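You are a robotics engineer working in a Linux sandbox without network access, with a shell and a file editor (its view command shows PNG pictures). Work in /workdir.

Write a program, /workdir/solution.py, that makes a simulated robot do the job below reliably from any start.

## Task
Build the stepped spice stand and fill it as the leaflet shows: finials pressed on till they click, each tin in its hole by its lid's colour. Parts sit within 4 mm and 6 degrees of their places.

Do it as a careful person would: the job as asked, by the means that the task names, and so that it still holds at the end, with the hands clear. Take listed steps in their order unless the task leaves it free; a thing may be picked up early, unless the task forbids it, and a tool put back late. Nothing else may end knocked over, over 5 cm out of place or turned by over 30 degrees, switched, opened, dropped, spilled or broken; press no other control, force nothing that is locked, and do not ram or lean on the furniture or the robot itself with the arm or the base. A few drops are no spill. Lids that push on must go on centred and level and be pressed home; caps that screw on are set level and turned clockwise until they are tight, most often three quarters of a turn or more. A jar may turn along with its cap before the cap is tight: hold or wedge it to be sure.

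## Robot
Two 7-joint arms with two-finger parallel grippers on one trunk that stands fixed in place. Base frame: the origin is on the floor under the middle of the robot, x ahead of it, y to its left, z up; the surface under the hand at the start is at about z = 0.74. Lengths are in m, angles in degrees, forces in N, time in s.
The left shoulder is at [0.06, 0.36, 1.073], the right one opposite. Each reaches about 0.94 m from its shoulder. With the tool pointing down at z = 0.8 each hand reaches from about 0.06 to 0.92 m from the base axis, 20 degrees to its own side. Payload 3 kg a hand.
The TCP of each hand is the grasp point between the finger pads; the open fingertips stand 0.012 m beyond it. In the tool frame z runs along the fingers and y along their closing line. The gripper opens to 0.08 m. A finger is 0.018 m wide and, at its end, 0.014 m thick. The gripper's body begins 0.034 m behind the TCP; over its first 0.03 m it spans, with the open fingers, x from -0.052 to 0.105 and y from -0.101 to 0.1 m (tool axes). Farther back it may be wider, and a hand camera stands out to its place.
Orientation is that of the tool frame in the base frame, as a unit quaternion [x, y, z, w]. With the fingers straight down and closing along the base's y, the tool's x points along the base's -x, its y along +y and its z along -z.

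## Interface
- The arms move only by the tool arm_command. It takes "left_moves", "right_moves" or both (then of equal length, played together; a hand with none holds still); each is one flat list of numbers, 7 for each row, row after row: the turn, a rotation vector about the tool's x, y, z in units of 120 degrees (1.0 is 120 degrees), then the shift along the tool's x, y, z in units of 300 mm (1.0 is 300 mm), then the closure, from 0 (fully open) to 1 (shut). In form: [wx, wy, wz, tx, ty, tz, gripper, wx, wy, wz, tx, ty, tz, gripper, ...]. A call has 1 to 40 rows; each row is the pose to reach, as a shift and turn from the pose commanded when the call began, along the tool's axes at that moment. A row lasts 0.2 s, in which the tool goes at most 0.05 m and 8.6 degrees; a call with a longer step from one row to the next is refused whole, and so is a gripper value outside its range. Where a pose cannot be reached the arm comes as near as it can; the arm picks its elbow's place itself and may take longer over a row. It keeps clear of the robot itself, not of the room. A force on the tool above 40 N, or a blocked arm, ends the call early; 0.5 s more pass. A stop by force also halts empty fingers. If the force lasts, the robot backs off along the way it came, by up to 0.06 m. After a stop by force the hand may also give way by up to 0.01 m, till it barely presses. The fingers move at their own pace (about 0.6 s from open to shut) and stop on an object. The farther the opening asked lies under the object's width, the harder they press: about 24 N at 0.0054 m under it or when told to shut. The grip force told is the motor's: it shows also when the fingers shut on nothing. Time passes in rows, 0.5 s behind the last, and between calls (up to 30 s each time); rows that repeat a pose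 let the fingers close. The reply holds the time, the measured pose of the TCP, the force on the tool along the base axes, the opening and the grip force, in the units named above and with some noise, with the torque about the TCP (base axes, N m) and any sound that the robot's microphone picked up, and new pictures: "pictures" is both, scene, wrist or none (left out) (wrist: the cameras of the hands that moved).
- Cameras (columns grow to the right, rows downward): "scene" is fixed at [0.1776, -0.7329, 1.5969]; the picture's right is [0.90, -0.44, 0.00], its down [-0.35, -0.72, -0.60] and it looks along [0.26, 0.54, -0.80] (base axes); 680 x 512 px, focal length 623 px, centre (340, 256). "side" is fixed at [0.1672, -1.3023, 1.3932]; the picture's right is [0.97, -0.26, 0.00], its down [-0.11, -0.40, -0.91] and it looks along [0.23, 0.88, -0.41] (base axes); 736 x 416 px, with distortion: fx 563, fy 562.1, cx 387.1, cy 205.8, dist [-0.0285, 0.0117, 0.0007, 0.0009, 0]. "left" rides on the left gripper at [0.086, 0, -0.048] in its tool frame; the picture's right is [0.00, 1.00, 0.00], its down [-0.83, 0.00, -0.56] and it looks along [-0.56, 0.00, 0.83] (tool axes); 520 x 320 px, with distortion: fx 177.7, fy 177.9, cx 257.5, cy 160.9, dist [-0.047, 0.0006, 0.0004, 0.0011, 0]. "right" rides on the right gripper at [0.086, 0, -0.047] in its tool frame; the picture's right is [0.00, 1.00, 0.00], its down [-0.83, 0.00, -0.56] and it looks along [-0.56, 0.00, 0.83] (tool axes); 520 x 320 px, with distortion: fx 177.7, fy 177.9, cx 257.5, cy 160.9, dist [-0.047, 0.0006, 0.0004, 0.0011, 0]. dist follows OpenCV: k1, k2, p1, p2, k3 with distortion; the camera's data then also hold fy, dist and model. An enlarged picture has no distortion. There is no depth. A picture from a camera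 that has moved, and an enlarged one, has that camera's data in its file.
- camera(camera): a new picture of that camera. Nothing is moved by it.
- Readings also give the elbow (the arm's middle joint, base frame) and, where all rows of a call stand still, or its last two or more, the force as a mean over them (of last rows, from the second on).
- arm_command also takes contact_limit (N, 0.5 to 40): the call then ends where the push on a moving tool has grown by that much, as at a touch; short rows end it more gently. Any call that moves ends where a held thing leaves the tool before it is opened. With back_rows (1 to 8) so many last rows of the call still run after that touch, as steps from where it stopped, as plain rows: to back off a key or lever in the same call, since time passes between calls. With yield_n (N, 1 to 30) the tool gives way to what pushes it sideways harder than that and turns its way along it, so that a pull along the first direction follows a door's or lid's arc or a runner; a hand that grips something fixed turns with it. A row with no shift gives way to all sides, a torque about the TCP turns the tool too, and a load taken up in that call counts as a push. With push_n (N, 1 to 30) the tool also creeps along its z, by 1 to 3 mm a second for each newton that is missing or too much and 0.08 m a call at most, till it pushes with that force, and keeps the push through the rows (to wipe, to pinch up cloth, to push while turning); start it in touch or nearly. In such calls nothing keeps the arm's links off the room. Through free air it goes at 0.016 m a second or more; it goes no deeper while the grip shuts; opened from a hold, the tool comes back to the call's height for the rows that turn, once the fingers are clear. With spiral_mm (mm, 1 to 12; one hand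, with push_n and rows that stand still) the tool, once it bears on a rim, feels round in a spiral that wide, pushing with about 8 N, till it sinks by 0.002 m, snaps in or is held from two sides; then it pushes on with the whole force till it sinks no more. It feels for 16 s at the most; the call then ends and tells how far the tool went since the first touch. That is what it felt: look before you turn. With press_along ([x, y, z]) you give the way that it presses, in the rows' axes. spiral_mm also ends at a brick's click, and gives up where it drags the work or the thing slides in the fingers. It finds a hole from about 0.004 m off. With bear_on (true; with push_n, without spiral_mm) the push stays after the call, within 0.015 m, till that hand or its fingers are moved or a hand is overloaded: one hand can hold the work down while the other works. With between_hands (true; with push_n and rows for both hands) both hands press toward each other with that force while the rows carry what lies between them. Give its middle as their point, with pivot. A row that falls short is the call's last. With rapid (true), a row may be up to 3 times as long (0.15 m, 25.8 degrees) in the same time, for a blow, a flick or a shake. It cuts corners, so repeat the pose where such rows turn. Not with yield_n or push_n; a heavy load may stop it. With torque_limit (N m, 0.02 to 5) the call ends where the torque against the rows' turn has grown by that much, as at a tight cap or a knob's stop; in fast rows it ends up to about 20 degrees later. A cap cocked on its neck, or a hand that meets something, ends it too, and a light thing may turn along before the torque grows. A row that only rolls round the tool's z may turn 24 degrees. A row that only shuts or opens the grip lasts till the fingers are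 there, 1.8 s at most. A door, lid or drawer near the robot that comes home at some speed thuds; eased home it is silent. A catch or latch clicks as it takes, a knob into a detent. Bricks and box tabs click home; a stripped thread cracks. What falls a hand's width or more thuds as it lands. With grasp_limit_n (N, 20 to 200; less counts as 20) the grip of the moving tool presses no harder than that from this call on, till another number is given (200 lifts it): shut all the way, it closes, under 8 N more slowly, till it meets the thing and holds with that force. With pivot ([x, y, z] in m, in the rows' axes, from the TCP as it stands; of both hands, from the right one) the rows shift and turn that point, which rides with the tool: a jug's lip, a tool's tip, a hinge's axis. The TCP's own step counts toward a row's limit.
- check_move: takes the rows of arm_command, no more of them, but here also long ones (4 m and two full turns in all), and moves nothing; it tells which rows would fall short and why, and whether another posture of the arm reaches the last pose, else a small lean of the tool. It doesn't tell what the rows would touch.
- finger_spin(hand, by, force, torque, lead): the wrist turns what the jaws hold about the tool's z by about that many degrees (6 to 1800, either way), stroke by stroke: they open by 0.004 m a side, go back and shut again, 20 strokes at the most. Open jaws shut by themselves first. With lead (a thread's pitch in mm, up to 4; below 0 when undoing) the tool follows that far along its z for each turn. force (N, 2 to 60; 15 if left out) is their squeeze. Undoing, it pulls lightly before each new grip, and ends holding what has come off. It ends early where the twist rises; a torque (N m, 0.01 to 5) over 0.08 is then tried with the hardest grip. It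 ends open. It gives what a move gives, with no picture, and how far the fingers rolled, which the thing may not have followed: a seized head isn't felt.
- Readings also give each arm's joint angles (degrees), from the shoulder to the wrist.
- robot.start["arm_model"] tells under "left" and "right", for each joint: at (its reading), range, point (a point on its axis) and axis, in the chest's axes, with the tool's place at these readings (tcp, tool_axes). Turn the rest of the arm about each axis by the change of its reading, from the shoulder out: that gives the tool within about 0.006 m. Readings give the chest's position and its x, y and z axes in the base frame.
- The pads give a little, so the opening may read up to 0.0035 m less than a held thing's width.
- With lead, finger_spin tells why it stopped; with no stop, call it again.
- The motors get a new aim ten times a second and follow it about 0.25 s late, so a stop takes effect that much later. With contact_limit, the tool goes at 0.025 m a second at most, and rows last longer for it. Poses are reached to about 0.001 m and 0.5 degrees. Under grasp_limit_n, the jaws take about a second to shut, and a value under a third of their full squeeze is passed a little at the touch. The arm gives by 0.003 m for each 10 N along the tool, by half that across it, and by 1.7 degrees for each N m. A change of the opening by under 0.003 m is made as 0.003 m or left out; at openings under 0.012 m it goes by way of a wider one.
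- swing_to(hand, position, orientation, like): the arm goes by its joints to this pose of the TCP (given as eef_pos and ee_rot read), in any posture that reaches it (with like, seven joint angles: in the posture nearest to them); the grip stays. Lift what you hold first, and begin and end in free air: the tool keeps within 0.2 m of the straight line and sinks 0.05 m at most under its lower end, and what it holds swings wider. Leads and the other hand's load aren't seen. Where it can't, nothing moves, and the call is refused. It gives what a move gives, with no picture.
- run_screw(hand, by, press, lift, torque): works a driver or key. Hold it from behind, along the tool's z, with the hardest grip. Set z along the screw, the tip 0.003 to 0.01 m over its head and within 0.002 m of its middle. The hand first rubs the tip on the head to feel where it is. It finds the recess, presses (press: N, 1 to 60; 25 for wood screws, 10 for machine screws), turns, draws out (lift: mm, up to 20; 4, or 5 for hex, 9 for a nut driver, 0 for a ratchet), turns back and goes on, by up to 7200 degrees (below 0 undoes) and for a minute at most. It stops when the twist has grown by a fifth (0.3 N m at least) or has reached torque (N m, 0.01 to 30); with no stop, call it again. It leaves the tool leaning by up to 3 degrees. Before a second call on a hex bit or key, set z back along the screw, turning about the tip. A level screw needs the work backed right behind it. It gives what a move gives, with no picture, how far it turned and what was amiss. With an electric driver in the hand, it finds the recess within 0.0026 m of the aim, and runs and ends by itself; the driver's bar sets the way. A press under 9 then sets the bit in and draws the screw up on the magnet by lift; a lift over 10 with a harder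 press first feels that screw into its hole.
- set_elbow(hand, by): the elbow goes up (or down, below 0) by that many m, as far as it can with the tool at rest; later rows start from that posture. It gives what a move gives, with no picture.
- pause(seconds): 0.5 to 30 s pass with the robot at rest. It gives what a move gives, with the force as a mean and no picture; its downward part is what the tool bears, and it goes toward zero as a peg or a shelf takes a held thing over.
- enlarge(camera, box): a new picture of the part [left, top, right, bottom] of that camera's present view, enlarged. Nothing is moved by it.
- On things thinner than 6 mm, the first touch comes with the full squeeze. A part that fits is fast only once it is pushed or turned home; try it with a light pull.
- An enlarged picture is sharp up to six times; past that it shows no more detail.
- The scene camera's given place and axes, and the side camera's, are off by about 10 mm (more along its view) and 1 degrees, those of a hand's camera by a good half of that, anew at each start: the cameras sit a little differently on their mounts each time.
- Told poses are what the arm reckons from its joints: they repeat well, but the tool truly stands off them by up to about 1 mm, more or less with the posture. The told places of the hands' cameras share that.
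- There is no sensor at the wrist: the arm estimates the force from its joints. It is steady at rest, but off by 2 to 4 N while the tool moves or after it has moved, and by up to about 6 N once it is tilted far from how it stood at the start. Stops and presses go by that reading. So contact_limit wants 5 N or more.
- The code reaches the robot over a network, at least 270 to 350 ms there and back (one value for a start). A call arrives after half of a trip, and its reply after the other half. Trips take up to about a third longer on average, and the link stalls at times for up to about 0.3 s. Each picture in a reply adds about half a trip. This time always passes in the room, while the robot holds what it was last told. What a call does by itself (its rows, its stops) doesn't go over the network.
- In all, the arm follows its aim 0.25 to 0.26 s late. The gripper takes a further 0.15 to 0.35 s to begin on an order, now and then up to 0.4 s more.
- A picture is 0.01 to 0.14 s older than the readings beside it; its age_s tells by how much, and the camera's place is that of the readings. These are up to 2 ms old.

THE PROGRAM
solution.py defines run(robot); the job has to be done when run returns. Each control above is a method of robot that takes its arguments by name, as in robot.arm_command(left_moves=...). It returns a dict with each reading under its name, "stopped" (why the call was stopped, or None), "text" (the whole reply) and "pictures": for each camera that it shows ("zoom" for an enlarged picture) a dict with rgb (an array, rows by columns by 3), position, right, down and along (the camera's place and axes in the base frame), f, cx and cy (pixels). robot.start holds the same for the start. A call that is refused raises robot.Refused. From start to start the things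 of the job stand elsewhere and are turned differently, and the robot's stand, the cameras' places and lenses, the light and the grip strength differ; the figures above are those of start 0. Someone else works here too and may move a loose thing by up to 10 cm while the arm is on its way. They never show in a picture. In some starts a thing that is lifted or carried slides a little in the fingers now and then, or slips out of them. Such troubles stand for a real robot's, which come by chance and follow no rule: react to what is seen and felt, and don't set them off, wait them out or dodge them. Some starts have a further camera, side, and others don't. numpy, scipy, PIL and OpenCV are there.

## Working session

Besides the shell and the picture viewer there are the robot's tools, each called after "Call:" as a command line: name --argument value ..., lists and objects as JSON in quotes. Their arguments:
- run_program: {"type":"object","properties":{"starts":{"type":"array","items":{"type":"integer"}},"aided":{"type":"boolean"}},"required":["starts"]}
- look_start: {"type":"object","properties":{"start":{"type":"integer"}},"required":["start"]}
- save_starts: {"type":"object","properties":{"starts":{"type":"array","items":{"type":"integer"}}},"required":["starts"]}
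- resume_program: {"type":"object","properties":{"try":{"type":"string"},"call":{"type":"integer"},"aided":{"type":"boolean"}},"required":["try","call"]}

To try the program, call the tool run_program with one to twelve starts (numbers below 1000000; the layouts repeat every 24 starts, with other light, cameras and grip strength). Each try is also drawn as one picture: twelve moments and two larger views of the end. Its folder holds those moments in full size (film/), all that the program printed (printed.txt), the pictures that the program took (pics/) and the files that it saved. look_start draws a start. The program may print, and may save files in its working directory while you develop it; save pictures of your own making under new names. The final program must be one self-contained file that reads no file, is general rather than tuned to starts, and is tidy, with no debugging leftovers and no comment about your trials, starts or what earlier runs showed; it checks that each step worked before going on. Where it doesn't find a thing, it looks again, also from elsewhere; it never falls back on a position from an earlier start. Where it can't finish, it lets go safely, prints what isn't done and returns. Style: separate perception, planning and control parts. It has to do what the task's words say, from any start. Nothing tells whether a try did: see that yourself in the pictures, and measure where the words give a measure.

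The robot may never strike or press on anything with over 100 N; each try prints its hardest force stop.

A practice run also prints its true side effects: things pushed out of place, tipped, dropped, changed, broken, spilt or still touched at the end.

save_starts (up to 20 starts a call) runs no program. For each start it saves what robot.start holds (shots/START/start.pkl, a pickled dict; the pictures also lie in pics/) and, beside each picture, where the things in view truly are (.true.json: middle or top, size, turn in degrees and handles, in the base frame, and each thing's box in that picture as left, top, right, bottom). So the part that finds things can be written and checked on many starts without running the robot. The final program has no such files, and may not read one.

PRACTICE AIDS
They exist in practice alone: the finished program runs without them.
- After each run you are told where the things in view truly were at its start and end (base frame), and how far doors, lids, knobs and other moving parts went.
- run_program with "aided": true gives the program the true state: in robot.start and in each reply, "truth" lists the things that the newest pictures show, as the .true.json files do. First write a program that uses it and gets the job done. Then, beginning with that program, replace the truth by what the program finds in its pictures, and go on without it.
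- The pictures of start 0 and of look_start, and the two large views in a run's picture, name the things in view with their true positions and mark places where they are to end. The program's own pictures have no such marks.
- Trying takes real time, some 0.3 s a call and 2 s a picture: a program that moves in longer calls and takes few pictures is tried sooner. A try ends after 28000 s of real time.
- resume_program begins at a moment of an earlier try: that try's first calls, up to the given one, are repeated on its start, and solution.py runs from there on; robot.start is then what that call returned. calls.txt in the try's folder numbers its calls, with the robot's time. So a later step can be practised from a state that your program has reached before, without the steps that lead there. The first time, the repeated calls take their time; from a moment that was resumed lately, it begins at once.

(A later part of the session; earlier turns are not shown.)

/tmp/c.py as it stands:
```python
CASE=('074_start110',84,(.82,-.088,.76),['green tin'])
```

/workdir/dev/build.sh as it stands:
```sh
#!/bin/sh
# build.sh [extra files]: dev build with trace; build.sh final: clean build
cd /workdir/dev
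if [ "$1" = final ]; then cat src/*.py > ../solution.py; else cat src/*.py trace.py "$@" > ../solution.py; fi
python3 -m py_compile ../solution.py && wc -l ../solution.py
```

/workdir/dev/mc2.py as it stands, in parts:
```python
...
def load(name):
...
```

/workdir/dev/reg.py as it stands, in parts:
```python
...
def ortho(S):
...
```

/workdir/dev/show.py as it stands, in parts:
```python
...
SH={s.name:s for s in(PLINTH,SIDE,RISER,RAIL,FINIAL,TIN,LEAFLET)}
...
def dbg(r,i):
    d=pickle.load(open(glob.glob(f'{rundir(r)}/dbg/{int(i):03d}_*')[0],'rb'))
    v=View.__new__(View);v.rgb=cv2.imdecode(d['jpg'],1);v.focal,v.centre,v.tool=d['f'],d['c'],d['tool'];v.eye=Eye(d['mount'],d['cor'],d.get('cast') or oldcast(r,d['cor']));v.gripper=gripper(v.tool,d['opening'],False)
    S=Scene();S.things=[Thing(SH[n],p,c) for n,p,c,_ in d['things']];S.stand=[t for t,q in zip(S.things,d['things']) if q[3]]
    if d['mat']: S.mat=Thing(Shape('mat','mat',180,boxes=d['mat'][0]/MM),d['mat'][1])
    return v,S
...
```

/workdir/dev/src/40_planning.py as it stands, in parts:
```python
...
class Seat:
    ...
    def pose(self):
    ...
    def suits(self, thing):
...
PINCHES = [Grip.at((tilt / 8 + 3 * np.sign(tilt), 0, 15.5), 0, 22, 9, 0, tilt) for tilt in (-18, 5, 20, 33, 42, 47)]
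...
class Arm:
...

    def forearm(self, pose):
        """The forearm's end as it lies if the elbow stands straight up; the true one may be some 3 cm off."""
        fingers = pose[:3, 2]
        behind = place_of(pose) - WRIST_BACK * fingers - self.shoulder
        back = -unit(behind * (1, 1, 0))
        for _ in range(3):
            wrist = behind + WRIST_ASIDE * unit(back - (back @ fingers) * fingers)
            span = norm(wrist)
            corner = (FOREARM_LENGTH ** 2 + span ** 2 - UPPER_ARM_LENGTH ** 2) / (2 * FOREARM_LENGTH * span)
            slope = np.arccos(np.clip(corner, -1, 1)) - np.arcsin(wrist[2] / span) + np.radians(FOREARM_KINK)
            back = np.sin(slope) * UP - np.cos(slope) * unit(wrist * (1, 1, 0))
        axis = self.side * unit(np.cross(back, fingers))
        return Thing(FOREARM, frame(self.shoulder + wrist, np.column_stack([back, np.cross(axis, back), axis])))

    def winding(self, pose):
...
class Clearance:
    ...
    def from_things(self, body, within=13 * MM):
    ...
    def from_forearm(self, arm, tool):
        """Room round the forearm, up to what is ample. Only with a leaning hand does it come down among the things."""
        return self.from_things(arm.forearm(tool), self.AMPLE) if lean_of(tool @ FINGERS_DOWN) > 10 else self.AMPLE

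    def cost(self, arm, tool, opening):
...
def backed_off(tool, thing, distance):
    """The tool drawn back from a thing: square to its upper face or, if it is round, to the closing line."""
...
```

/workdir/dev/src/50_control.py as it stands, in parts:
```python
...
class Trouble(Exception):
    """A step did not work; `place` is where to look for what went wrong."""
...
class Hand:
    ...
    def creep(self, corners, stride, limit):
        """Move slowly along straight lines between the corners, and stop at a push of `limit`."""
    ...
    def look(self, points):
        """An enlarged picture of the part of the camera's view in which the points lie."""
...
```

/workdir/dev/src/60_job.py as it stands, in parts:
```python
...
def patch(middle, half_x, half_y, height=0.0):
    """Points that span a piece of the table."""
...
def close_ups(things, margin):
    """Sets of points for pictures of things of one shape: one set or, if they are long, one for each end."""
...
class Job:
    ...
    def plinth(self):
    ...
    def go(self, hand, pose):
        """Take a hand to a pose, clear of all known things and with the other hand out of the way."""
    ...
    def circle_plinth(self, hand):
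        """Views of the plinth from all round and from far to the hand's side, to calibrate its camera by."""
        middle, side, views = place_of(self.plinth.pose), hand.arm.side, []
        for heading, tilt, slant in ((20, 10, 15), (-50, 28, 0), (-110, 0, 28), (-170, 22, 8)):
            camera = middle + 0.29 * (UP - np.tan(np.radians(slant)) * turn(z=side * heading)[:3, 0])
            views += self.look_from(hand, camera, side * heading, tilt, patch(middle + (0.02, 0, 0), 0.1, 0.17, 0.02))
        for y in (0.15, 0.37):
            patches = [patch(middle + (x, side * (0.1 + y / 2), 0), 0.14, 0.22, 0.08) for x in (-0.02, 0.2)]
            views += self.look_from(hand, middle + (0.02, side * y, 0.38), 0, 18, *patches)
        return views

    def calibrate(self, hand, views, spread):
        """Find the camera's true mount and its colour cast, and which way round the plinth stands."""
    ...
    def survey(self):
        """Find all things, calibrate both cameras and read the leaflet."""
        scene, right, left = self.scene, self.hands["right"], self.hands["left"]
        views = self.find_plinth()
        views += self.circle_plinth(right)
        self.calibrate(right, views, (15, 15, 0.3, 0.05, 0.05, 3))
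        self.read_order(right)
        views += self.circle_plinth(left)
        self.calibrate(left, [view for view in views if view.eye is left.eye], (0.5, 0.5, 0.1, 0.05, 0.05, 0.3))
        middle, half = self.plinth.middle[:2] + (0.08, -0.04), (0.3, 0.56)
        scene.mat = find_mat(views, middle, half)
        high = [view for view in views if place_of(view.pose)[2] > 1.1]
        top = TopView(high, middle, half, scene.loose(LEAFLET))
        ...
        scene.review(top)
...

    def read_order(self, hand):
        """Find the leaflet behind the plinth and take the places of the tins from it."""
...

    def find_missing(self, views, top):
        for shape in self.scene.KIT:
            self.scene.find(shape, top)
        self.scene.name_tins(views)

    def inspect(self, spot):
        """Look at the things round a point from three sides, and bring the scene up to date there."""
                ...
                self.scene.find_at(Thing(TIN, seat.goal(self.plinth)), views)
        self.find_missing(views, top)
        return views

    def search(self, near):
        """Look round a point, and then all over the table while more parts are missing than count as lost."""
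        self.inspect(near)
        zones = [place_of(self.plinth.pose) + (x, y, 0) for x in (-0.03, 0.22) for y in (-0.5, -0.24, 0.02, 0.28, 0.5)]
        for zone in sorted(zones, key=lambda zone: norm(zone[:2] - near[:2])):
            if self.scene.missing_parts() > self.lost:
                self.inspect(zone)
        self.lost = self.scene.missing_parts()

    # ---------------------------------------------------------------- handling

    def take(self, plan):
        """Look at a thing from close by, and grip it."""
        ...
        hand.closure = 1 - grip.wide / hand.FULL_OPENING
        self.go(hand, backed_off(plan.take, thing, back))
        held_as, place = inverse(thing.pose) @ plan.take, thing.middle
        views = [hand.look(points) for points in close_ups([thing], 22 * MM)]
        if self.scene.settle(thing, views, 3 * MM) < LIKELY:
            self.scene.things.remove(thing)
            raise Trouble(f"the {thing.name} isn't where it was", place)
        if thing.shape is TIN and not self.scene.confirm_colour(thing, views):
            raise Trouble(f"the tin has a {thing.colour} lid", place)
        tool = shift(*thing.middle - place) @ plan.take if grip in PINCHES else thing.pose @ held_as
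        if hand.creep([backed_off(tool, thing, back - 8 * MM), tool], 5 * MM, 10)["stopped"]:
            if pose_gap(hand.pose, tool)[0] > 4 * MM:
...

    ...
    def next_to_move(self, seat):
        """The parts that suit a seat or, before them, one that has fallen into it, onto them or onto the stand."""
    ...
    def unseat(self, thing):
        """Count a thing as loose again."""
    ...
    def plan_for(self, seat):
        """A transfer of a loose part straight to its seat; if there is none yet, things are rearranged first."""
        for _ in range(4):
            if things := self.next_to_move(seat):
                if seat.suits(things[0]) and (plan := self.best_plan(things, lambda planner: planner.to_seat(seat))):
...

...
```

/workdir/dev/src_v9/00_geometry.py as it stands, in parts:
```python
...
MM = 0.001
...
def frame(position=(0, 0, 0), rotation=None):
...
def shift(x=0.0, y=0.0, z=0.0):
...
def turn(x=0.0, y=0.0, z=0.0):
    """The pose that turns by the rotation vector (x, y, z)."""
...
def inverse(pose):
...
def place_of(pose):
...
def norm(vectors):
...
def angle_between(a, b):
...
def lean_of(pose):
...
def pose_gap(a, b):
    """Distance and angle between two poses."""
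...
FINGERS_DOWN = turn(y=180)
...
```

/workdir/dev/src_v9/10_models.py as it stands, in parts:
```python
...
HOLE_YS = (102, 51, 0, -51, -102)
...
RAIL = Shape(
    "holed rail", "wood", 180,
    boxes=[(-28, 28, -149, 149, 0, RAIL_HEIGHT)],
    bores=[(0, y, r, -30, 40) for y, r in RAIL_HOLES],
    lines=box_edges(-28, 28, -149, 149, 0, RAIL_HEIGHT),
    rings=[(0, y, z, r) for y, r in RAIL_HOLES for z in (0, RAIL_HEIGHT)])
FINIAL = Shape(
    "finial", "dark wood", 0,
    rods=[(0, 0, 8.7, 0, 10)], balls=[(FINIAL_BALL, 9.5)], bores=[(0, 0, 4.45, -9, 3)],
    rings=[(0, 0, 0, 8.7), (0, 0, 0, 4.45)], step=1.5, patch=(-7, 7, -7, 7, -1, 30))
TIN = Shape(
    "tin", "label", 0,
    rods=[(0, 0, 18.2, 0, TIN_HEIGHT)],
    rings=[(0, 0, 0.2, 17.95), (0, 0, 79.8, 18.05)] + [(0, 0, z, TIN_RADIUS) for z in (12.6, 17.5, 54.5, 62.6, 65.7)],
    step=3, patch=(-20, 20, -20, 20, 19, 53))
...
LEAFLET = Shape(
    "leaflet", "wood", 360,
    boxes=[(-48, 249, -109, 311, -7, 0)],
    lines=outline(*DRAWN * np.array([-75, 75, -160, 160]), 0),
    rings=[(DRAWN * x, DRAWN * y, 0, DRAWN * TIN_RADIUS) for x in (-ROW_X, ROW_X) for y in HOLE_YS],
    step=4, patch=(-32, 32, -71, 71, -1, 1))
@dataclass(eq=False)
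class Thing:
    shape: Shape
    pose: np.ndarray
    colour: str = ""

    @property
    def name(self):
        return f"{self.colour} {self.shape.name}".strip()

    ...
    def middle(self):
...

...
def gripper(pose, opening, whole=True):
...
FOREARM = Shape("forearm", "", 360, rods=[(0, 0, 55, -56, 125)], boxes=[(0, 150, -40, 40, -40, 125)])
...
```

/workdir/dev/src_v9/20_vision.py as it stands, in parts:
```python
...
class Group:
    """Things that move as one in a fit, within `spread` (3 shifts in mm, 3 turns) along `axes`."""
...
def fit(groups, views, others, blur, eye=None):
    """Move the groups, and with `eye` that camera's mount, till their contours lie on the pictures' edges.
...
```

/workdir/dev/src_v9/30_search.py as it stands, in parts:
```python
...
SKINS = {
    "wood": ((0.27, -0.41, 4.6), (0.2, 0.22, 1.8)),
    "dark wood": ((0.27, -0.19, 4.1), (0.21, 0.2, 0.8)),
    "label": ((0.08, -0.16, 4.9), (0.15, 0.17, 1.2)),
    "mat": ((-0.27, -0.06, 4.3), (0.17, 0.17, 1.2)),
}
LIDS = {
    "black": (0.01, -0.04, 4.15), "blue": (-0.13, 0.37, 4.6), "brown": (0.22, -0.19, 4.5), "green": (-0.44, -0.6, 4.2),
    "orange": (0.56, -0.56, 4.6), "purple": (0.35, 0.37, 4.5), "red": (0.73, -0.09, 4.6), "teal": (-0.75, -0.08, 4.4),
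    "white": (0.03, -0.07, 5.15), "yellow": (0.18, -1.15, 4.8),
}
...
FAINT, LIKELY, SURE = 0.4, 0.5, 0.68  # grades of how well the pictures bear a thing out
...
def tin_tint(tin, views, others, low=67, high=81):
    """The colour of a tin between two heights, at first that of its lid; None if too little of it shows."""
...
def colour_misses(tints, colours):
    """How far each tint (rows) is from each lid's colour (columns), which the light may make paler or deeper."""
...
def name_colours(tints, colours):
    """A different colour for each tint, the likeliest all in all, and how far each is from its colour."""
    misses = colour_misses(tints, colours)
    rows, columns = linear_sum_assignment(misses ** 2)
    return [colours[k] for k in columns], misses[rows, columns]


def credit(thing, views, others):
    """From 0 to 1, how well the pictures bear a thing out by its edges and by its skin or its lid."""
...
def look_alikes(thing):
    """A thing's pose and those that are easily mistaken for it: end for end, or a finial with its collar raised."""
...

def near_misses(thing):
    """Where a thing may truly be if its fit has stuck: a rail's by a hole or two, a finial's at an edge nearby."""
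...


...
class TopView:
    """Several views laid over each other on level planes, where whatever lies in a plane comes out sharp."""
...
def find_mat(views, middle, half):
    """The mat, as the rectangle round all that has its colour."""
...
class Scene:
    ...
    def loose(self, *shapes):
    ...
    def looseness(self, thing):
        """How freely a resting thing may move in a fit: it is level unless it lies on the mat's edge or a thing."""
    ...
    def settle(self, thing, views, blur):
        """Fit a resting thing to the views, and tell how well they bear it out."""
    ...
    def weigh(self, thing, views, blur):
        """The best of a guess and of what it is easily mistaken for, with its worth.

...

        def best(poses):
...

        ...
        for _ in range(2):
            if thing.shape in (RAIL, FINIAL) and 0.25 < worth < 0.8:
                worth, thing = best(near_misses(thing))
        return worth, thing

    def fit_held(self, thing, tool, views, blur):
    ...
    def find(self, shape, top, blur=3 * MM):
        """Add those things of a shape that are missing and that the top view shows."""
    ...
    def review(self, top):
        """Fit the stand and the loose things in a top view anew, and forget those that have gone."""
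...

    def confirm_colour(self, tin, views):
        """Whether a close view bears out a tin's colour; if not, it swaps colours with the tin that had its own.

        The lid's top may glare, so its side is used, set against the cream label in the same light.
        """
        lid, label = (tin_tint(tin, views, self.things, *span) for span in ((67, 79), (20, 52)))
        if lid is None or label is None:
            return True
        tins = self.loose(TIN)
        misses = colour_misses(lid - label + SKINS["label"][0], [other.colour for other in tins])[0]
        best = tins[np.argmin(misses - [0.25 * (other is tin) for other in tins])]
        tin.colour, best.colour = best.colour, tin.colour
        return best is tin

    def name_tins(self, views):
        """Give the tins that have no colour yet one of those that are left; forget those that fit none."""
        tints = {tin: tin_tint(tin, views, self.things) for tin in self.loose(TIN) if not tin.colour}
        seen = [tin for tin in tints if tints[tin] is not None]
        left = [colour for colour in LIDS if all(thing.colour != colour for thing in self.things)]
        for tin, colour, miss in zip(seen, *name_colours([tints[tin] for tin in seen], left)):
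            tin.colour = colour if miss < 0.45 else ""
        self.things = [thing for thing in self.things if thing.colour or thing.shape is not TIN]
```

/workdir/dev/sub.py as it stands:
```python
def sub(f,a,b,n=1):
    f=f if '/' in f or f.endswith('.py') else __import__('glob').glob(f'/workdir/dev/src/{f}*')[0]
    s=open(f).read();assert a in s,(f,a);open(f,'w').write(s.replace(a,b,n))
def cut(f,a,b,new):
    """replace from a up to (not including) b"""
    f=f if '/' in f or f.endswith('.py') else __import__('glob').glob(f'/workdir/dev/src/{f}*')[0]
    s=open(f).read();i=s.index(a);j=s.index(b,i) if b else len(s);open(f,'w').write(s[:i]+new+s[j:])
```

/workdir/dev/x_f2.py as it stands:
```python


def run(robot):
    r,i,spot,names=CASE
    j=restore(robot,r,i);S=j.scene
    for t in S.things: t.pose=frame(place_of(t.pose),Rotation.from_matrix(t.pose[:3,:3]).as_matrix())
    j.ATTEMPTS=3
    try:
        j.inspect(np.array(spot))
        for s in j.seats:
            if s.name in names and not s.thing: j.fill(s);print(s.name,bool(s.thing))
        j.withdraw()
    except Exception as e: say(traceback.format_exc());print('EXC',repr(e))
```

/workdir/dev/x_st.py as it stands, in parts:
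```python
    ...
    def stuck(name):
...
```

View /tmp/a.png

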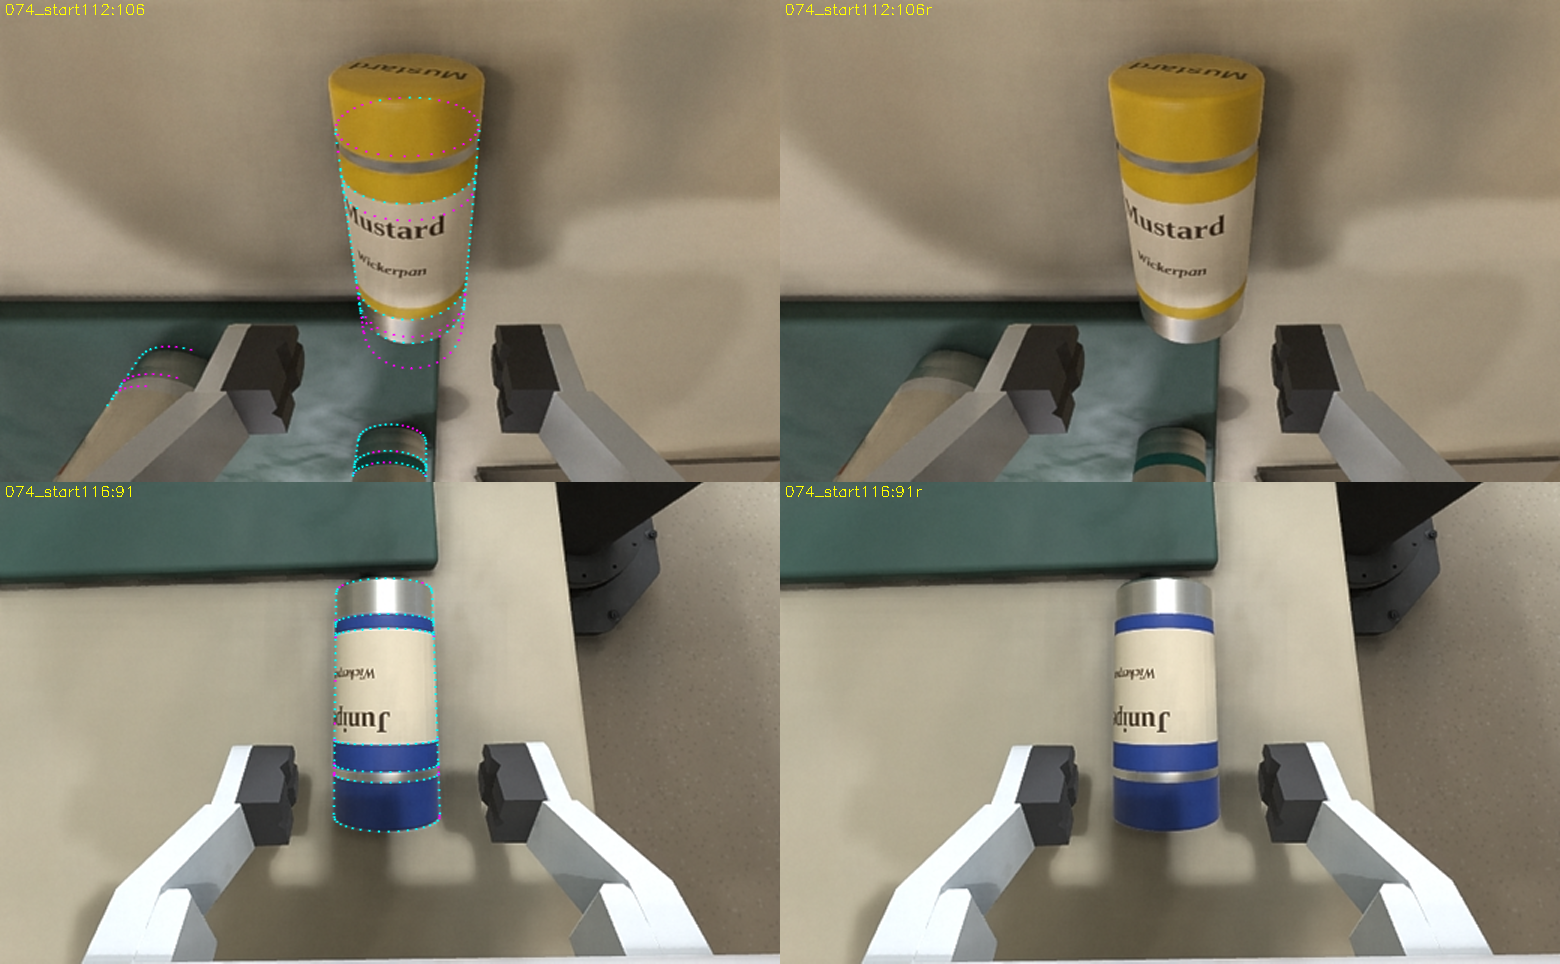

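```bash
cd /workdir/dev; nproc; cat > /tmp/st.py <<'E'
from reg import *
import pickle
k,n=int(sys.argv[1]),int(sys.argv[2]);R=[]
for d in sorted(glob.glob('/workdir/runs/0[4-7]*/trace.txt'))[k::n]:
    run=d.split('/')[3];last=None
    if not run[:3] in('042','043','056','070','074'): continue
    for l in open(d):
        m=re.search(r'TAKE (\w+) tin .* at \[(.*?)\]',l)
        if m: last=np.array(m[2].split(),float)
        m=re.search(r'TOOK (\w+) tin .*#(\d+)',l)
        if not m: continue
        v,S=dbg(run,m[2]);ortho(S);t=[t for t in S.things if t.colour==m[1]][0];v.gripper=gripper(v.tool,.0486,False)
        lid,label,band,foot=(tin_tint(t,[v],S.things,*s) for s in((67,79),(20,52),(55,62),(1,12)))
        if lid is None or label is None: R.append((run,m[2],m[1],None));continue
        ms=colour_misses(lid-label+SKINS['label'][0],list(LIDS))[0];own=ms[list(LIDS).index(m[1])];ms[list(LIDS).index(m[1])]=9
        R.append((run,m[2],m[1],own,ms.min(),list(LIDS)[ms.argmin()],np.nan if band is None else norm((lid-band)*(1,1,.4)),credit(t,[v],S.things),lean_of(t.pose)))
pickle.dump(R,open(f'/tmp/st{k}.pkl','wb'))
E
for k in 0 1 2 3; do ./py /tmp/st.py $k 4 & done; wait; cat > /tmp/x.py <<'E'
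import pickle,numpy as np
R=sum((pickle.load(open(f'/tmp/st{k}.pkl','rb')) for k in range(4)),[]);print(len(R),'none',sum(r[3] is None for r in R));R=[r for r in R if r[3] is not None]
f=lambda r:' '.join(f'{x:.2f}' if isinstance(x,float) else str(x) for x in r)
for name,key in(('own',lambda r:-r[3]),('own-other',lambda r:r[4]-r[3]),('band',lambda r:-np.nan_to_num(r[6])),('credit lying',lambda r:r[7]+(r[8]<40))):
    print(name,np.percentile([key(r) for r in R],[1,5,50]).round(2));[print('   ',f(r)) for r in sorted(R,key=key)[:8]]
E
./py /tmp/x.py
```

```text
2
593 none 0
own [-0.54 -0.33 -0.16]
    074_start113 239 black 0.98 0.17 orange 0.23 0.79 0.26
    074_start110 284 white 0.96 0.15 green 0.23 0.76 0.16
    074_start110 283 white 0.94 0.20 green 0.06 0.92 90.14
    074_start113 444 black 0.81 0.13 green 0.03 0.82 90.26
    074_start113 445 black 0.74 0.06 green 0.19 0.80 0.18
    074_start110 282 white 0.55 0.18 green 0.06 0.91 90.01
    056_start83 76 red 0.54 0.87 orange 0.58 0.80 0.17
    074_start112 107 brown 0.52 0.28 black 0.31 0.52 90.38
own-other [-0.26  0.04  0.39]
    074_start113 239 black 0.98 0.17 orange 0.23 0.79 0.26
    074_start110 284 white 0.96 0.15 green 0.23 0.76 0.16
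    074_start110 283 white 0.94 0.20 green 0.06 0.92 90.14
    074_start113 444 black 0.81 0.13 green 0.03 0.82 90.26
    074_start113 445 black 0.74 0.06 green 0.19 0.80 0.18
    074_start110 282 white 0.55 0.18 green 0.06 0.91 90.01
    074_start112 107 brown 0.52 0.28 black 0.31 0.52 90.38
    070_start103 76 brown 0.42 0.22 orange 0.10 0.79 0.17
band [-0.41 -0.36 -0.14]
    056_start83 76 red 0.54 0.87 orange 0.58 0.80 0.17
    056_start87 100 yellow 0.08 0.71 orange 0.54 0.80 0.27
    074_start113 231 yellow 0.19 0.91 orange 0.46 0.86 0.14
    074_start117 83 teal 0.08 0.65 green 0.44 0.79 0.11
    056_start93 124 purple 0.29 0.72 red 0.43 0.74 0.38
    042_start73 94 yellow 0.08 0.72 orange 0.42 0.86 0.16
    043_start81 81 teal 0.03 0.62 green 0.41 0.77 0.12
    056_start90 96 yellow 0.11 0.60 orange 0.41 0.83 0.14
credit lying [0.79 0.88 1.8 ]
    074_start112 107 brown 0.52 0.28 black 0.31 0.52 90.38
    074_start112 106 brown 0.40 0.21 black 0.29 0.56 90.22
    056_start87 108 white 0.14 0.23 brown 0.05 0.65 90.07
    074_start111 102 white 0.15 0.23 brown 0.04 0.73 89.99
    074_start115 118 white 0.13 0.24 brown 0.04 0.76 90.10
    056_start83 100 white 0.14 0.23 brown 0.04 0.78 90.04
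    056_start88 108 white 0.07 0.28 brown 0.02 0.79 90.17
    056_start91 139 white 0.11 0.25 brown 0.02 0.81 89.86
```

```bash
cd /workdir/dev; cat > /tmp/e.py <<'E'
from sub import *
# --- colours
sub('10','''class Thing:
    shape: Shape
    pose: np.ndarray
    colour: str = ""
''','''class Thing:
    """A shape at a pose. A tin also has its lid's tint as it was last seen, and the colour that this was taken for."""
    shape: Shape
    pose: np.ndarray
    colour: str = ""
    tint: np.ndarray = None
''')
sub('30','''    """A different colour for each tint, the likeliest all in all, and how far each is from its colour."""
    misses = colour_misses(tints, colours)
    rows, columns = linear_sum_assignment(misses ** 2)''','''    """A different colour for each tint, the likeliest all in all, and how far each is from its colour.

    All bad misses count much the same, so that one stray tint doesn't push the others off their colours.
    """
    misses = colour_misses(tints, colours)
    rows, columns = linear_sum_assignment(misses ** 2 / (misses ** 2 + 0.4 ** 2))''')
cut('30','''    def confirm_colour(''',None,'''    def confirm_colour(self, tin, views):
        """Measure a tin's colour in a close view; if another colour fits far better, name all tins anew.

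        The lid's top may glare, so its side is used, set against the cream label in the same light.
        """
        lid, label = (tin_tint(tin, views, self.things, *span) for span in ((67, 79), (20, 52)))
        if lid is None or label is None:
            return
        tin.tint = lid - label + SKINS["label"][0]
        if colour_misses(tin.tint, [tin.colour]).min() > colour_misses(tin.tint, LIDS).min() + 0.15:
            tins = [thing for thing in self.things if thing.shape is TIN]
            for other, colour in zip(tins, name_colours([other.tint for other in tins], list(LIDS))[0]):
                other.colour = colour

    def name_tins(self, views):
        """Give the tins that have no colour yet one of those that are left; forget those that fit none."""
        new = [tin for tin in self.loose(TIN) if not tin.colour]
        for tin in new:
            tin.tint = tin_tint(tin, views, self.things)
        seen = [tin for tin in new if tin.tint is not None]
        left = [colour for colour in LIDS if all(thing.colour != colour for thing in self.things)]
        for tin, colour, miss in zip(seen, *name_colours([tin.tint for tin in seen], left)):
            tin.colour = colour if miss < 0.45 else ""
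        self.things = [thing for thing in self.things if thing.colour or thing.shape is not TIN]
''')
cut('30','def near_misses','@cache','''def near_misses(thing, worth):
    """Where a thing that is borne out only so well may truly be, if its fit has stuck.

    A rail's sticks a hole or two off, a finial's at an edge nearby, a lying tin's a band off and maybe end for end.
    """
    if thing.shape is RAIL and 0.25 < worth < 0.8:
        return [thing.pose @ shift(y=y * MM) for y in HOLE_YS if y]
    if thing.shape is FINIAL and 0.25 < worth < 0.8:
        return [shift(x * MM, y * MM) @ thing.pose for x, y in ((4, 0), (-4, 0), (0, 4), (0, -4))]
    if thing.shape is TIN and FAINT < worth < SURE and lean_of(thing.pose) > 40:
        return [pose @ shift(z=z * MM) for pose in look_alikes(thing) for z in (-12, 12)]
    return []


''')
sub('30','''            if thing.shape in (RAIL, FINIAL) and 0.25 < worth < 0.8:
                worth, thing = best(near_misses(thing))
        return worth, thing
''','''            if poses := near_misses(thing, worth):
                worth, thing = best([thing.pose, *poses])
        return worth, thing

    def refit(self, thing, views):
        """Settle a known thing in a close view. A tin that is hardly borne out may prove to lie the other way round."""
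        worth = self.settle(thing, views, 3 * MM)
        if thing.shape is TIN and worth < SURE:
            self.things.remove(thing)
            better, twin = self.weigh(thing, views, 3 * MM)
            self.things.append(thing)
            if better > worth + 0.1:
                worth, thing.pose = better, twin.pose
        return worth
''')
cut('60','''        self.go(hand, backed_off(plan.take, thing, back))''','''        if hand.creep([backed_off(tool''','''        try:
            self.go(hand, backed_off(plan.take, thing, back))
        except Trouble:
            plan.arm.shunned.append(plan.take)
            raise
        held_as, place = inverse(thing.pose) @ plan.take, thing.middle
        self.recognise(hand, thing)
        tool = shift(*thing.middle - place) @ plan.take if grip in PINCHES else thing.pose @ held_as
''')
sub('60','''    def take(self, plan):''','''    def recognise(self, hand, thing):
        """Measure a thing from close by, and check that it is what and where it was thought to be."""
        scene, before = self.scene, replace(thing)
        views = [hand.look(points) for points in close_ups([thing], 22 * MM)]
        if scene.refit(thing, views) < LIKELY:
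            scene.things.remove(thing)
            raise Trouble(f"the {thing.name} isn't where it was", before.middle)
        if thing.shape is TIN:
            scene.confirm_colour(thing, views)
            for seat in self.seats:
                if seat.thing and not seat.suits(seat.thing):
                    self.unseat(seat.thing)
            if thing.colour != before.colour or thing.pose[:3, 2] @ before.pose[:3, 2] < 0:
                raise Trouble(f"from close by, the {before.name} has another lid or lies otherwise", before.middle)

    def take(self, plan):''')
# --- forearm
sub('40','''    def forearm(self, pose):
        """The forearm's end as it lies if the elbow stands straight up; the true one may be some 3 cm off."""''','''    def forearms(self, pose):
        """The forearm's end as it lies if the elbow stands straight up; the true one may be some 3 cm off.

        If the fingers point almost along the forearm, it may as well swing round to any other side of the hand.
        """''')
sub('40','''        return Thing(FOREARM, frame(self.shoulder + wrist, np.column_stack([back, np.cross(axis, back), axis])))
''','''        usual = inverse(pose) @ frame(self.shoulder + wrist, np.column_stack([back, np.cross(axis, back), axis]))
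        swings = range(0, 360, 60 if angle_between(back, -fingers) < 30 else 360)
        return [Thing(FOREARM, pose @ turn(z=angle) @ usual) for angle in swings]
''')
sub('40','''        return self.from_things(arm.forearm(tool), self.AMPLE) if lean_of(tool @ FINGERS_DOWN) > 10 else self.AMPLE
''','''        forearms = arm.forearms(tool) if lean_of(tool @ FINGERS_DOWN) > 10 else []
        return min((self.from_things(forearm, self.AMPLE) for forearm in forearms), default=self.AMPLE)
''')
sub('60','''        for _ in range(4):
            if things := self.next_to_move(seat):''','''        for _ in range(6):
            if things := self.next_to_move(seat):''')
sub('show.py',"S.things=[Thing(SH[n],p,c) for n,p,c,_ in d['things']]","S.things=[Thing(SH[n],p,c,LIDS.get(c)) for n,p,c,_ in d['things']]")
sub('resume.py',"S.things=[Thing(SH[n],p,c) for n,p,c,_ in d['things']]","S.things=[Thing(SH[n],p,c,LIDS.get(c)) for n,p,c,_ in d['things']]")
E
./py /tmp/e.py; cat > /tmp/x.py <<'E'
from reg import *
r='074_start112'
for i in (106,107):
    v,S=dbg(r,i);ortho(S);v.gripper=gripper(v.tool,.0486,False);t=[t for t in S.things if t.colour=='brown'][0];p=t.pose
    t0=time.time();w=S.refit(t,[v]);S.confirm_colour(t,[v]);print(i,round(w,2),t.pose[:3,2]@p[:3,2],t.colour,t.tint,time.time()-t0)
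ids=sorted(int(p.split('/')[-1][:3]) for p in glob.glob(f'/workdir/runs/{r}/dbg/*survey*'));V=[dbg(r,i)[0] for i in ids];S=dbg(r,ids[0])[1];ortho(S)
high=[v for v in V if place_of(v.pose)[2]>1.1];S.things=[t for t in S.things if t.shape is not TIN]
top=TopView(high,S.stand[0].middle[:2]+(.08,-.04),(.3,.56),S.loose(LEAFLET));t0=time.time();S.find(TIN,top);S.name_tins(high);print(time.time()-t0)
for t in S.loose(TIN): print(t.name,t.middle*1e3,round(lean_of(t.pose)),t.pose[1,2].round(1),round(credit(t,high,S.things),2))
E
./py /tmp/x.py; cat mc2.py | head -60
```

```text
106 0.89 -0.9999979712364084 yellow [ 0.213 -1.129  4.681] 0.23575878143310547
107 0.92 -0.9999962001715006 yellow [ 0.203 -1.078  4.526] 0.22313570976257324
5.697408199310303
orange tin [573.965  63.824 791.12 ] 0 -0.0 0.81
brown tin [457.752 189.214 779.249] 0 0.0 0.77
blue tin [429.609 134.506 792.013] 0 -0.0 0.73
red tin [531.219 162.367 791.545] 0 -0.0 0.76
white tin [633.541 138.025 790.29 ] 0 -0.0 0.78
purple tin [457.817  68.743 791.695] 0 -0.0 0.73
teal tin [725.085  75.57  791.005] 0 0.0 0.76
black tin [396.654  72.182 791.707] 0 -0.0 0.8
green tin [634.99   71.088 791.472] 0 -0.0 0.71
yellow tin [735.618 234.617 756.68 ] 90 1.0 0.76
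"""mc2.py shape n seed: the job's own rearranging, offline, for things lying at random among the tins"""
from reg import *
import types
class Fake(Job):
    def __init__(s,S,seats):
        s.scene,s.seats,s.tried,s.out,s.log=S,seats,[],{'right'},[]
        s.arms=[Arm(n,(0,0,1.073)) for n in('right','left')]
    def rehearse(s,plan): return True
    def take(s,plan): s.plan=plan;return None
    def set_down(s,hand,leave):
        p=s.plan;a=p.thing.middle;p.thing.pose=leave@inverse(p.take)@p.thing.pose
        s.log.append(f'{p.thing.name}:{round(lean_of(p.thing.pose))}:{round(norm(p.thing.middle-a)*1e3)}')
    def tip_over(s,plan): s.log.append('tip');raise StopIteration
    def roll(s,p): p.thing.pose=shift(*place_of(p.leave-p.take)[:2])@p.thing.pose;s.log.append('roll')
def solve(S,seats,seat):
    j=Fake(S,seats)
    for _ in range(3):
        try: j.plan_for(seat);return j.log+['OK']
        except StopIteration: return j.log
        except Trouble as e:
            if 'take' in str(e): return j.log+['NONE']
    return j.log+['LOOP']
def whole(S,seats,upto=19):
    j=Fake(S,seats)
    for seat in seats[:upto]:
        for _ in range(3):
            if seat.thing: break
            try:
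                p=j.plan_for(seat);p.thing.pose=seat.goal(j.plinth);seat.thing=p.thing;S.stand.append(p.thing);j.log.append('.')
            except StopIteration: return j.log
            except Trouble as e:
                if 'take' in str(e): return j.log+[seat.name,'NONE']
        if not seat.thing: return j.log+['LOOP']
    return j.log+['OK']
def seats_of(S):
    seats=stand_seats(list(LIDS))
    for seat in seats:
        for t in S.stand:
            if t.shape is seat.shape and norm(place_of(t.pose)-place_of(S.stand[0].pose@seat.pose))<.005: seat.thing=t
    return seats
def load(name):
    run,i,T,sn=pickle.load(open(f'/tmp/mc_{name}.pkl','rb'));v,S=dbg(run,i)
    S.things=[Thing(SH[n],p,c) for n,p,c,_ in T];S.stand=[t for t,q in zip(S.things,T) if q[3]];seats=seats_of(S)
    return S,seats,next(s for s in seats if s.name==sn),S.things[-1]
if __name__=='__main__':
    rng=np.random.default_rng(int(sys.argv[3]));kind=sys.argv[1];sh={'tin':TIN,'side':SIDE,'finial':FINIAL}[kind];out={}
    for i in range(int(sys.argv[2])):
        run=os.path.basename(rng.choice(glob.glob('/workdir/runs/056_*')))
        ids=[re.search(r'#(\d+)',l)[1] for l in open(rundir(run)+'/trace.txt') if 'SEATED' in l]
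        k={'side':0,'finial':rng.integers(5,9),'tin':rng.integers(9,14)}[kind]
        v,S=dbg(run,ids[k]);ortho(S)
        t=min(S.loose(sh),key=lambda t:abs(t.middle[:2]-S.stand[0].middle[:2]).max()+t.middle[2]*-.5);S.things.remove(t)
        seats=seats_of(S);seat=next(s for s in seats if s.suits(t) and not s.thing)
        for u in S.loose(sh) if sh is not SIDE else []:
            if u.colour==t.colour: S.things.remove(u)
        for _ in range(500):
            p=place_of(S.stand[0].pose)+(rng.uniform(-.1,.1 if sh is SIDE else .25),rng.uniform(.12,.24 if sh is SIDE else .36),0);ins=S.inside_mat(p)[0]
            p[2]=MAT_Z if ins>0 else TABLE_Z;rest=rng.integers(1,3) if sh is SIDE else 1
            if sh is SIDE and S.stand[0].distance((p+(0,0,.01))[None])[0]<0: p[2]+=.0205;rest=rng.integers(1,5)
            if -.03<ins<0 or ins<-.08: continue
```

```bash
cd /workdir/dev; cat > /tmp/e.py <<'E'
from sub import *
sub('60','''        """Views of the plinth from all round and from far to the hand's side, to calibrate its camera by."""''','''        """Views of the plinth from all round, to calibrate a hand's camera by."""''')
sub('60','''patch(middle + (0.02, 0, 0), 0.1, 0.17, 0.02))
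        for y in (0.15, 0.37):''','''patch(middle + (0.02, 0, 0), 0.1, 0.17, 0.02))
        return views

    def overlook(self, hand):
        """Views from high up of the table on a hand's side."""
        middle, side, views = place_of(self.plinth.pose), hand.arm.side, []
        for y in (0.15, 0.37):''')
cut('60','''        views += self.circle_plinth(right)''','''    def read_order''','''        views += self.circle_plinth(right) + self.overlook(right)
        self.calibrate(right, views, (15, 15, 0.3, 0.05, 0.05, 3))
        self.read_order(right)
        views += self.circle_plinth(left) + self.overlook(left)
        self.calibrate(left, [view for view in views if view.eye is left.eye], (0.5, 0.5, 0.1, 0.05, 0.05, 0.3))
        top = self.map_table(views)
        self.find_missing(top)
        for hand in self.hands.values():
            groups = [Group([thing], scene.looseness(thing)) for thing in scene.things]
            fit(groups, [view for view in views if view.eye is hand.eye], [], 1.5 * MM, hand.eye)
        scene.review(top)
        self.find_missing(top)

    def map_table(self, views):
        """Find the mat. Returns a top view of the whole table."""
        middle, half = self.plinth.middle[:2] + (0.08, -0.04), (0.3, 0.56)
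        self.scene.mat = find_mat(views, middle, half)
        high = [view for view in views if place_of(view.pose)[2] > 1.1]
        return TopView(high, middle, half, self.scene.loose(LEAFLET))

''')
sub('60','''    def find_missing(self, views, top):
        for shape in self.scene.KIT:
            self.scene.find(shape, top)
        self.scene.name_tins(views)
''','''    def find_missing(self, top):
        for shape in self.scene.KIT:
            self.scene.find(shape, top)
        self.scene.name_tins(top.views)
''')
sub('60','''        self.find_missing(views, top)
        return views''','''        self.find_missing(top)
        return views''')
sub('60','''count as lost."""
        self.inspect(near)
''','''count as lost."""
        stood = self.plinth.pose
        self.inspect(near)
        if pose_gap(self.plinth.pose, stood)[0] > 15 * MM:  # the mat may have gone along, with all that is on it
            top = self.map_table([view for hand in self.hands.values() for view in self.overlook(hand)])
            self.scene.review(top)
            self.find_missing(top)
''')
E
./py /tmp/e.py; head -12 off.py; tail -12 mc2.py | cut -c1-260; (for k in tin finial; do ./py mc2.py $k 40 1 | tail -1; done) > /tmp/new1.txt & (./py mc2.py side 30 1 | tail -1) > /tmp/new2.txt; wait; cat /tmp/new1.txt /tmp/new2.txt
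```

```text
"""offline helpers"""
import sys,glob,pickle,json,time
sys.path.insert(0,'/workdir')
from mont import mont
for _f in sorted(glob.glob('/workdir/dev/src/*.py')): exec(compile(open(_f).read(),_f,'exec'))
np.set_printoptions(precision=3,suppress=True,linewidth=170)
STARTS=[0,2,4,5,9,10,11,14,15,17,19,23]
def truth(s):
    T={}
    for c in ['scene','side','left','right']:
        for t in json.load(open(f'/workdir/shots/{s}/pics/000_{c}.true.json'))['things']: T[(t['name'],tuple(t['centre']))]=t
    return list(T.values())
            if u.colour==t.colour: S.things.remove(u)
        for _ in range(500):
            p=place_of(S.stand[0].pose)+(rng.uniform(-.1,.1 if sh is SIDE else .25),rng.uniform(.12,.24 if sh is SIDE else .36),0);ins=S.inside_mat(p)[0]
            p[2]=MAT_Z if ins>0 else TABLE_Z;rest=rng.integers(1,3) if sh is SIDE else 1
            if sh is SIDE and S.stand[0].distance((p+(0,0,.01))[None])[0]<0: p[2]+=.0205;rest=rng.integers(1,5)
            if -.03<ins<0 or ins<-.08: continue
            t.pose=frame(p)@turn(z=rng.uniform(0,360))@stencil(sh,rest)[0]
            if S.has_room(t,.1*MM) and S.may_rest(t,p[2]): break
        else: continue
        S.things.append(t);rel=(t.middle-place_of(S.stand[0].pose));gap=Clearance(S,t).from_things(t,.05);t0=time.time();pickle.dump((run,ids[k],[(u.shape.name,u.pose,u.colour,u in S.stand) for u in S.things],seat.name),open(f'/tmp/mc_{kind}_{sys.argv[3]}_{i}.
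        print(i,run,seat.name,(rel*1e3).round(),'gap',round(gap*1e3),' '.join(r).replace('stepped ','').replace('. .','..').replace('. .','..'),round(time.time()-t0),flush=True)
    print(out)
Still running in the background as job /tmp/bash_jobs.1000/ed69ddac1498 (pid 2531).Traceback (most recent call last):
  File "/workdir/dev/mc2.py", line 53, in <module>
    seats=seats_of(S);seat=next(s for s in seats if s.suits(t) and not s.thing)
                           ~~~~^^^^^^^^^^^^^^^^^^^^^^^^^^^^^^^^^^^^^^^^^^^^^^^^
StopIteration
```

```bash
kill -- -2531; cd /workdir/dev; sed -i 's/seats=seats_of(S);seat=next(s for s in seats if s.suits(t) and not s.thing)/seats=seats_of(S);seat=next((s for s in seats if s.suits(t) and not s.thing),None)\n        if seat is None: continue/' mc2.py; (timeout 500 ./py mc2.py tin 40 1 > /tmp/new_tin.txt 2>&1 &) ; (timeout 500 ./py mc2.py finial 30 1 > /tmp/new_fin.txt 2>&1 &); echo "CASE=('074_start113',82,(.80,-.077,.76),['green tin'])" > /tmp/c.py; ./build.sh resume.py /tmp/c.py x_f2.py
```

```text
2300 ../solution.py
```

Call:
resume_program --try "074_start113" --call 232

```text
start 113: the program ran to its end; ended at 528 s after 70 calls; force stops 0; side effects: none; picture: runs/077_start113/film.png
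truly, at the start (base frame, m): rack plinth middle [0.514, -0.045, 0.769], turned -90.0 degrees; stepped side middle [0.504, -0.245, 0.799], turned -90.0 degrees; stepped side middle [0.504, -0.295, 0.799], turned -90.0 degrees; riser block middle [0.686, -0.415, 0.769], turned 157.0 degrees; holed rail middle [0.647, -0.045, 0.756], turned -90.0 degrees; holed rail middle [0.757, -0.044, 0.756], turned 84.0 degrees; basil tin middle [0.665, 0.168, 0.792], turned -105.0 degrees; caraway tin middle [0.519, 0.268, 0.792], turned 93.0 degrees; chilli tin middle [0.591, 0.256, 0.792], turned -125.0 degrees; fennel tin middle [0.737, 0.207, 0.792], turned -13.0 degrees; juniper tin middle [0.444, 0.255, 0.792], turned -31.0 degrees; mace tin middle [0.597, 0.168, 0.792], turned -71.0 degrees; mustard tin middle [0.762, 0.337, 0.758], turned -180.0 degrees; nigella tin middle [0.461, 0.168, 0.792], turned -88.0 degrees; sesame tin middle [0.705, 0.289, 0.78], turned 165.0 degrees; sumac tin middle [0.529, 0.168, 0.792], turned -105.0 degrees
truly, at the end (base frame, m): rack plinth middle [0.514, -0.045, 0.769], turned -90.0 degrees; stepped side middle [0.515, 0.092, 0.807], turned -90.0 degrees; stepped side middle [0.515, -0.182, 0.807], turned -90.0 degrees; riser block middle [0.546, -0.045, 0.789], turned -90.0 degrees; holed rail middle [0.484, -0.045, 0.806], turned 90.0 degrees; holed rail middle [0.546, -0.046, 0.841], turned 90.0 degrees; basil tin middle [0.546, -0.098, 0.847], turned 83.0 degrees; caraway tin middle [0.519, 0.268, 0.792], turned 93.0 degrees; chilli tin middle [0.591, 0.256, 0.792], turned -125.0 degrees; fennel tin middle [0.737, 0.207, 0.792], turned -13.0 degrees; juniper tin middle [0.444, 0.255, 0.792], turned -31.0 degrees; mace tin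 middle [0.597, 0.168, 0.792], turned -71.0 degrees; mustard tin middle [0.762, 0.337, 0.758], turned -180.0 degrees; nigella tin middle [0.461, 0.168, 0.792], turned -88.0 degrees; sesame tin middle [0.705, 0.289, 0.78], turned 165.0 degrees; sumac tin middle [0.529, 0.168, 0.792], turned -105.0 degrees
green tin True
```

```bash
cd /workdir; grep -E "push_n|ROLLED|INSPECT|TAKE|TROUBLE|SEATED|contact_limit': 5" runs/077_start113/trace.txt | sed -E "s/\{'push_n.*\} ->/push/; s/ w 0.*//; s/arm r [0-9]+ \[[^]]*\]//" | cut -c1-150; cut -c1-150 /tmp/new_tin.txt | grep -v " OK " ; wc -l /tmp/new_*.txt; cut -c1-150 /tmp/new_fin.txt | grep -v " OK "
```

```text
 399.3 c7 INSPECT [ 0.8  -0.08] gone [] new [] missing {} #1
 417.4 c13     {'contact_limit': 5} -> [827.6 -82.8 782.3] F [-0.4, 0.8, -1.4]
 419.4 c14     push [817.3 -80.6 779.9] F [7.4, 0.1, 1.4]
 421.4 c15     push [814.4 -80.6 785.4] F [6.7, -0.1, 1.9]
 423.4 c16     push [811.2 -80.2 789.4] F [3.3, -1.7, 1.1]
 425.4 c17     push [807.3 -79.5 793.5] F [5.0, -1.3, 3.3]
 427.4 c18     push [803.1 -77.7 796.5] F [2.3, -1.1, 2.1]
 429.4 c19     push [798.2 -76.8 798.7] F [2.0, -1.9, 2.7]
 431.4 c20     push [792.4 -75.5 800.7] F [0.5, -1.3, 3.8]
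 433.4 c21     push [786.2 -73.4 801.8] F [1.0, 0.7, 2.0]
 435.4 c22     push [780.1 -72.6 801.7] F [-0.5, -0.6, 2.3]
 437.4 c23     push [772.6 -70.7 801.2] F [0.6, -1.2, 3.7]
 439.4 c24     push [763.8 -68.7 799.8] F [0.3, 0.5, 1.0]
 448.1 c31 INSPECT [ 0.81 -0.08] gone ['green tin'] new [('green tin', [771.0, -66.0, 769.0], 90)] missing {} #4
 448.1 c31 ROLLED green tin right [825.89 -82.29 782.69   0.   166.     0.  ] [765.88 -68.4  786.95]
 448.1 c33 TAKE green tin right 7.5 [ 6.5  0.  76. ] at [770.53 -65.84 768.64] lean 90 90 90
 473.1 c44 TAKE green tin right 8.2 [-9.  0. 65.] at [746.17 -53.61 769.29] lean 90 -82 90
 501.2 c57 TAKE green tin right 3.8 [ 0.  0. 64.] at [750.97   4.31 792.02] lean 0 76 75
 524.3 c69 SEATED green tin True [ 1.01  0.01 -1.48 -0.31  0.17 -0.  ] 0.84 #12 cpu 13
   2 /tmp/new_fin.txt
  20 /tmp/new_tin.txt
  22 total
0 056_start90 front right finial [-39. 352.  -3.] gap 50 tip 11
1 056_start83 back right finial [186. 229.   8.] gap 5 teal tin:0:139 green tin:0:139 tip 86
```

```bash
cd /workdir/dev; sleep 100; cat /tmp/new_fin.txt | cut -c1-150; cut -c1-150 /tmp/new_tin.txt | tail -22; pkill -f mc2.py; ls -t /tmp/mc_finial_1_* | head -2
```

```text
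0 056_start90 front right finial [-39. 352.  -3.] gap 50 tip 11
1 056_start83 back right finial [186. 229.   8.] gap 5 teal tin:0:139 green tin:0:139 tip 86
2 056_start85 front left finial [ 53. 170.   8.] gap 1 green tin:0:90 white tin:0:158 purple tin:0:204 orange tin:0:199 black tin:0:322 brown tin:0:41
0 056_start90 green tin [-51. 347.   7.] gap 31 roll green tin:0:312 OK 8
1 056_start83 red tin [162. 185.  17.] gap 27 roll orange tin:0:57 roll roll orange tin:0:140 red tin:0:34 OK 40
2 056_start85 brown tin [-44. 351.   6.] gap 10 brown tin:90:391 brown tin:0:35 OK 3
3 056_start83 green tin [119. 305.  18.] gap 1 roll white tin:0:245 green tin:90:368 green tin:0:43 OK 14
4 056_start94 green tin [109. 183.  18.] gap 3 roll green tin:90:92 green tin:0:62 OK 11
5 056_start93 green tin [ 77. 302.  18.] gap 11 white tin:0:144 orange tin:0:146 green tin:0:61 OK 17
6 056_start91 black tin [177. 167.  19.] gap 6 roll black tin:90:49 black tin:0:44 OK 9
7 056_start89 green tin [133. 179.  19.] gap 4 green tin:90:137 green tin:0:28 OK 4
8 056_start92 teal tin [141. 161.  20.] gap 29 roll teal tin:90:157 teal tin:0:34 OK 15
9 056_start94 black tin [-56. 209.  18.] gap 5 black tin:90:302 black tin:0:44 OK 3
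10 056_start90 black tin [104. 353.   7.] gap 34 roll black tin:0:180 OK 6
11 056_start90 green tin [198. 150.  19.] gap 27 green tin:90:222 green tin:0:34 OK 3
13 056_start88 orange tin [195. 215.  19.] gap 5 green tin:0:143 roll roll teal tin:0:70 orange tin:90:30 orange tin:0:48 OK 24
14 056_start93 red tin [167. 205.  18.] gap 4 roll roll roll orange tin:0:56 teal tin:0:187 red tin:90:459 red tin:0:48 OK 60
15 056_start89 brown tin [ 71. 353.   6.] gap 16 roll brown tin:0:210 OK 7
16 056_start91 teal tin [251. 184.  19.] gap 40 teal tin:90:103 teal tin:0:34 OK 7
17 056_start90 green tin [166. 125.  19.] gap 41 green tin:90:238 green tin:0:44 OK 3
18 056_start90 brown tin [203. 294.  19.] gap 16 brown tin:90:388 brown tin:0:31 OK 4
19 056_start90 black tin [-46. 350.   7.] gap 31 black tin:90:384 black tin:0:44 OK 4
21 056_start85 brown tin [227. 127.  18.] gap 28 brown tin:90:48 brown tin:0:48 OK 5
/tmp/mc_finial_1_3.pkl
/tmp/mc_finial_1_2.pkl
```

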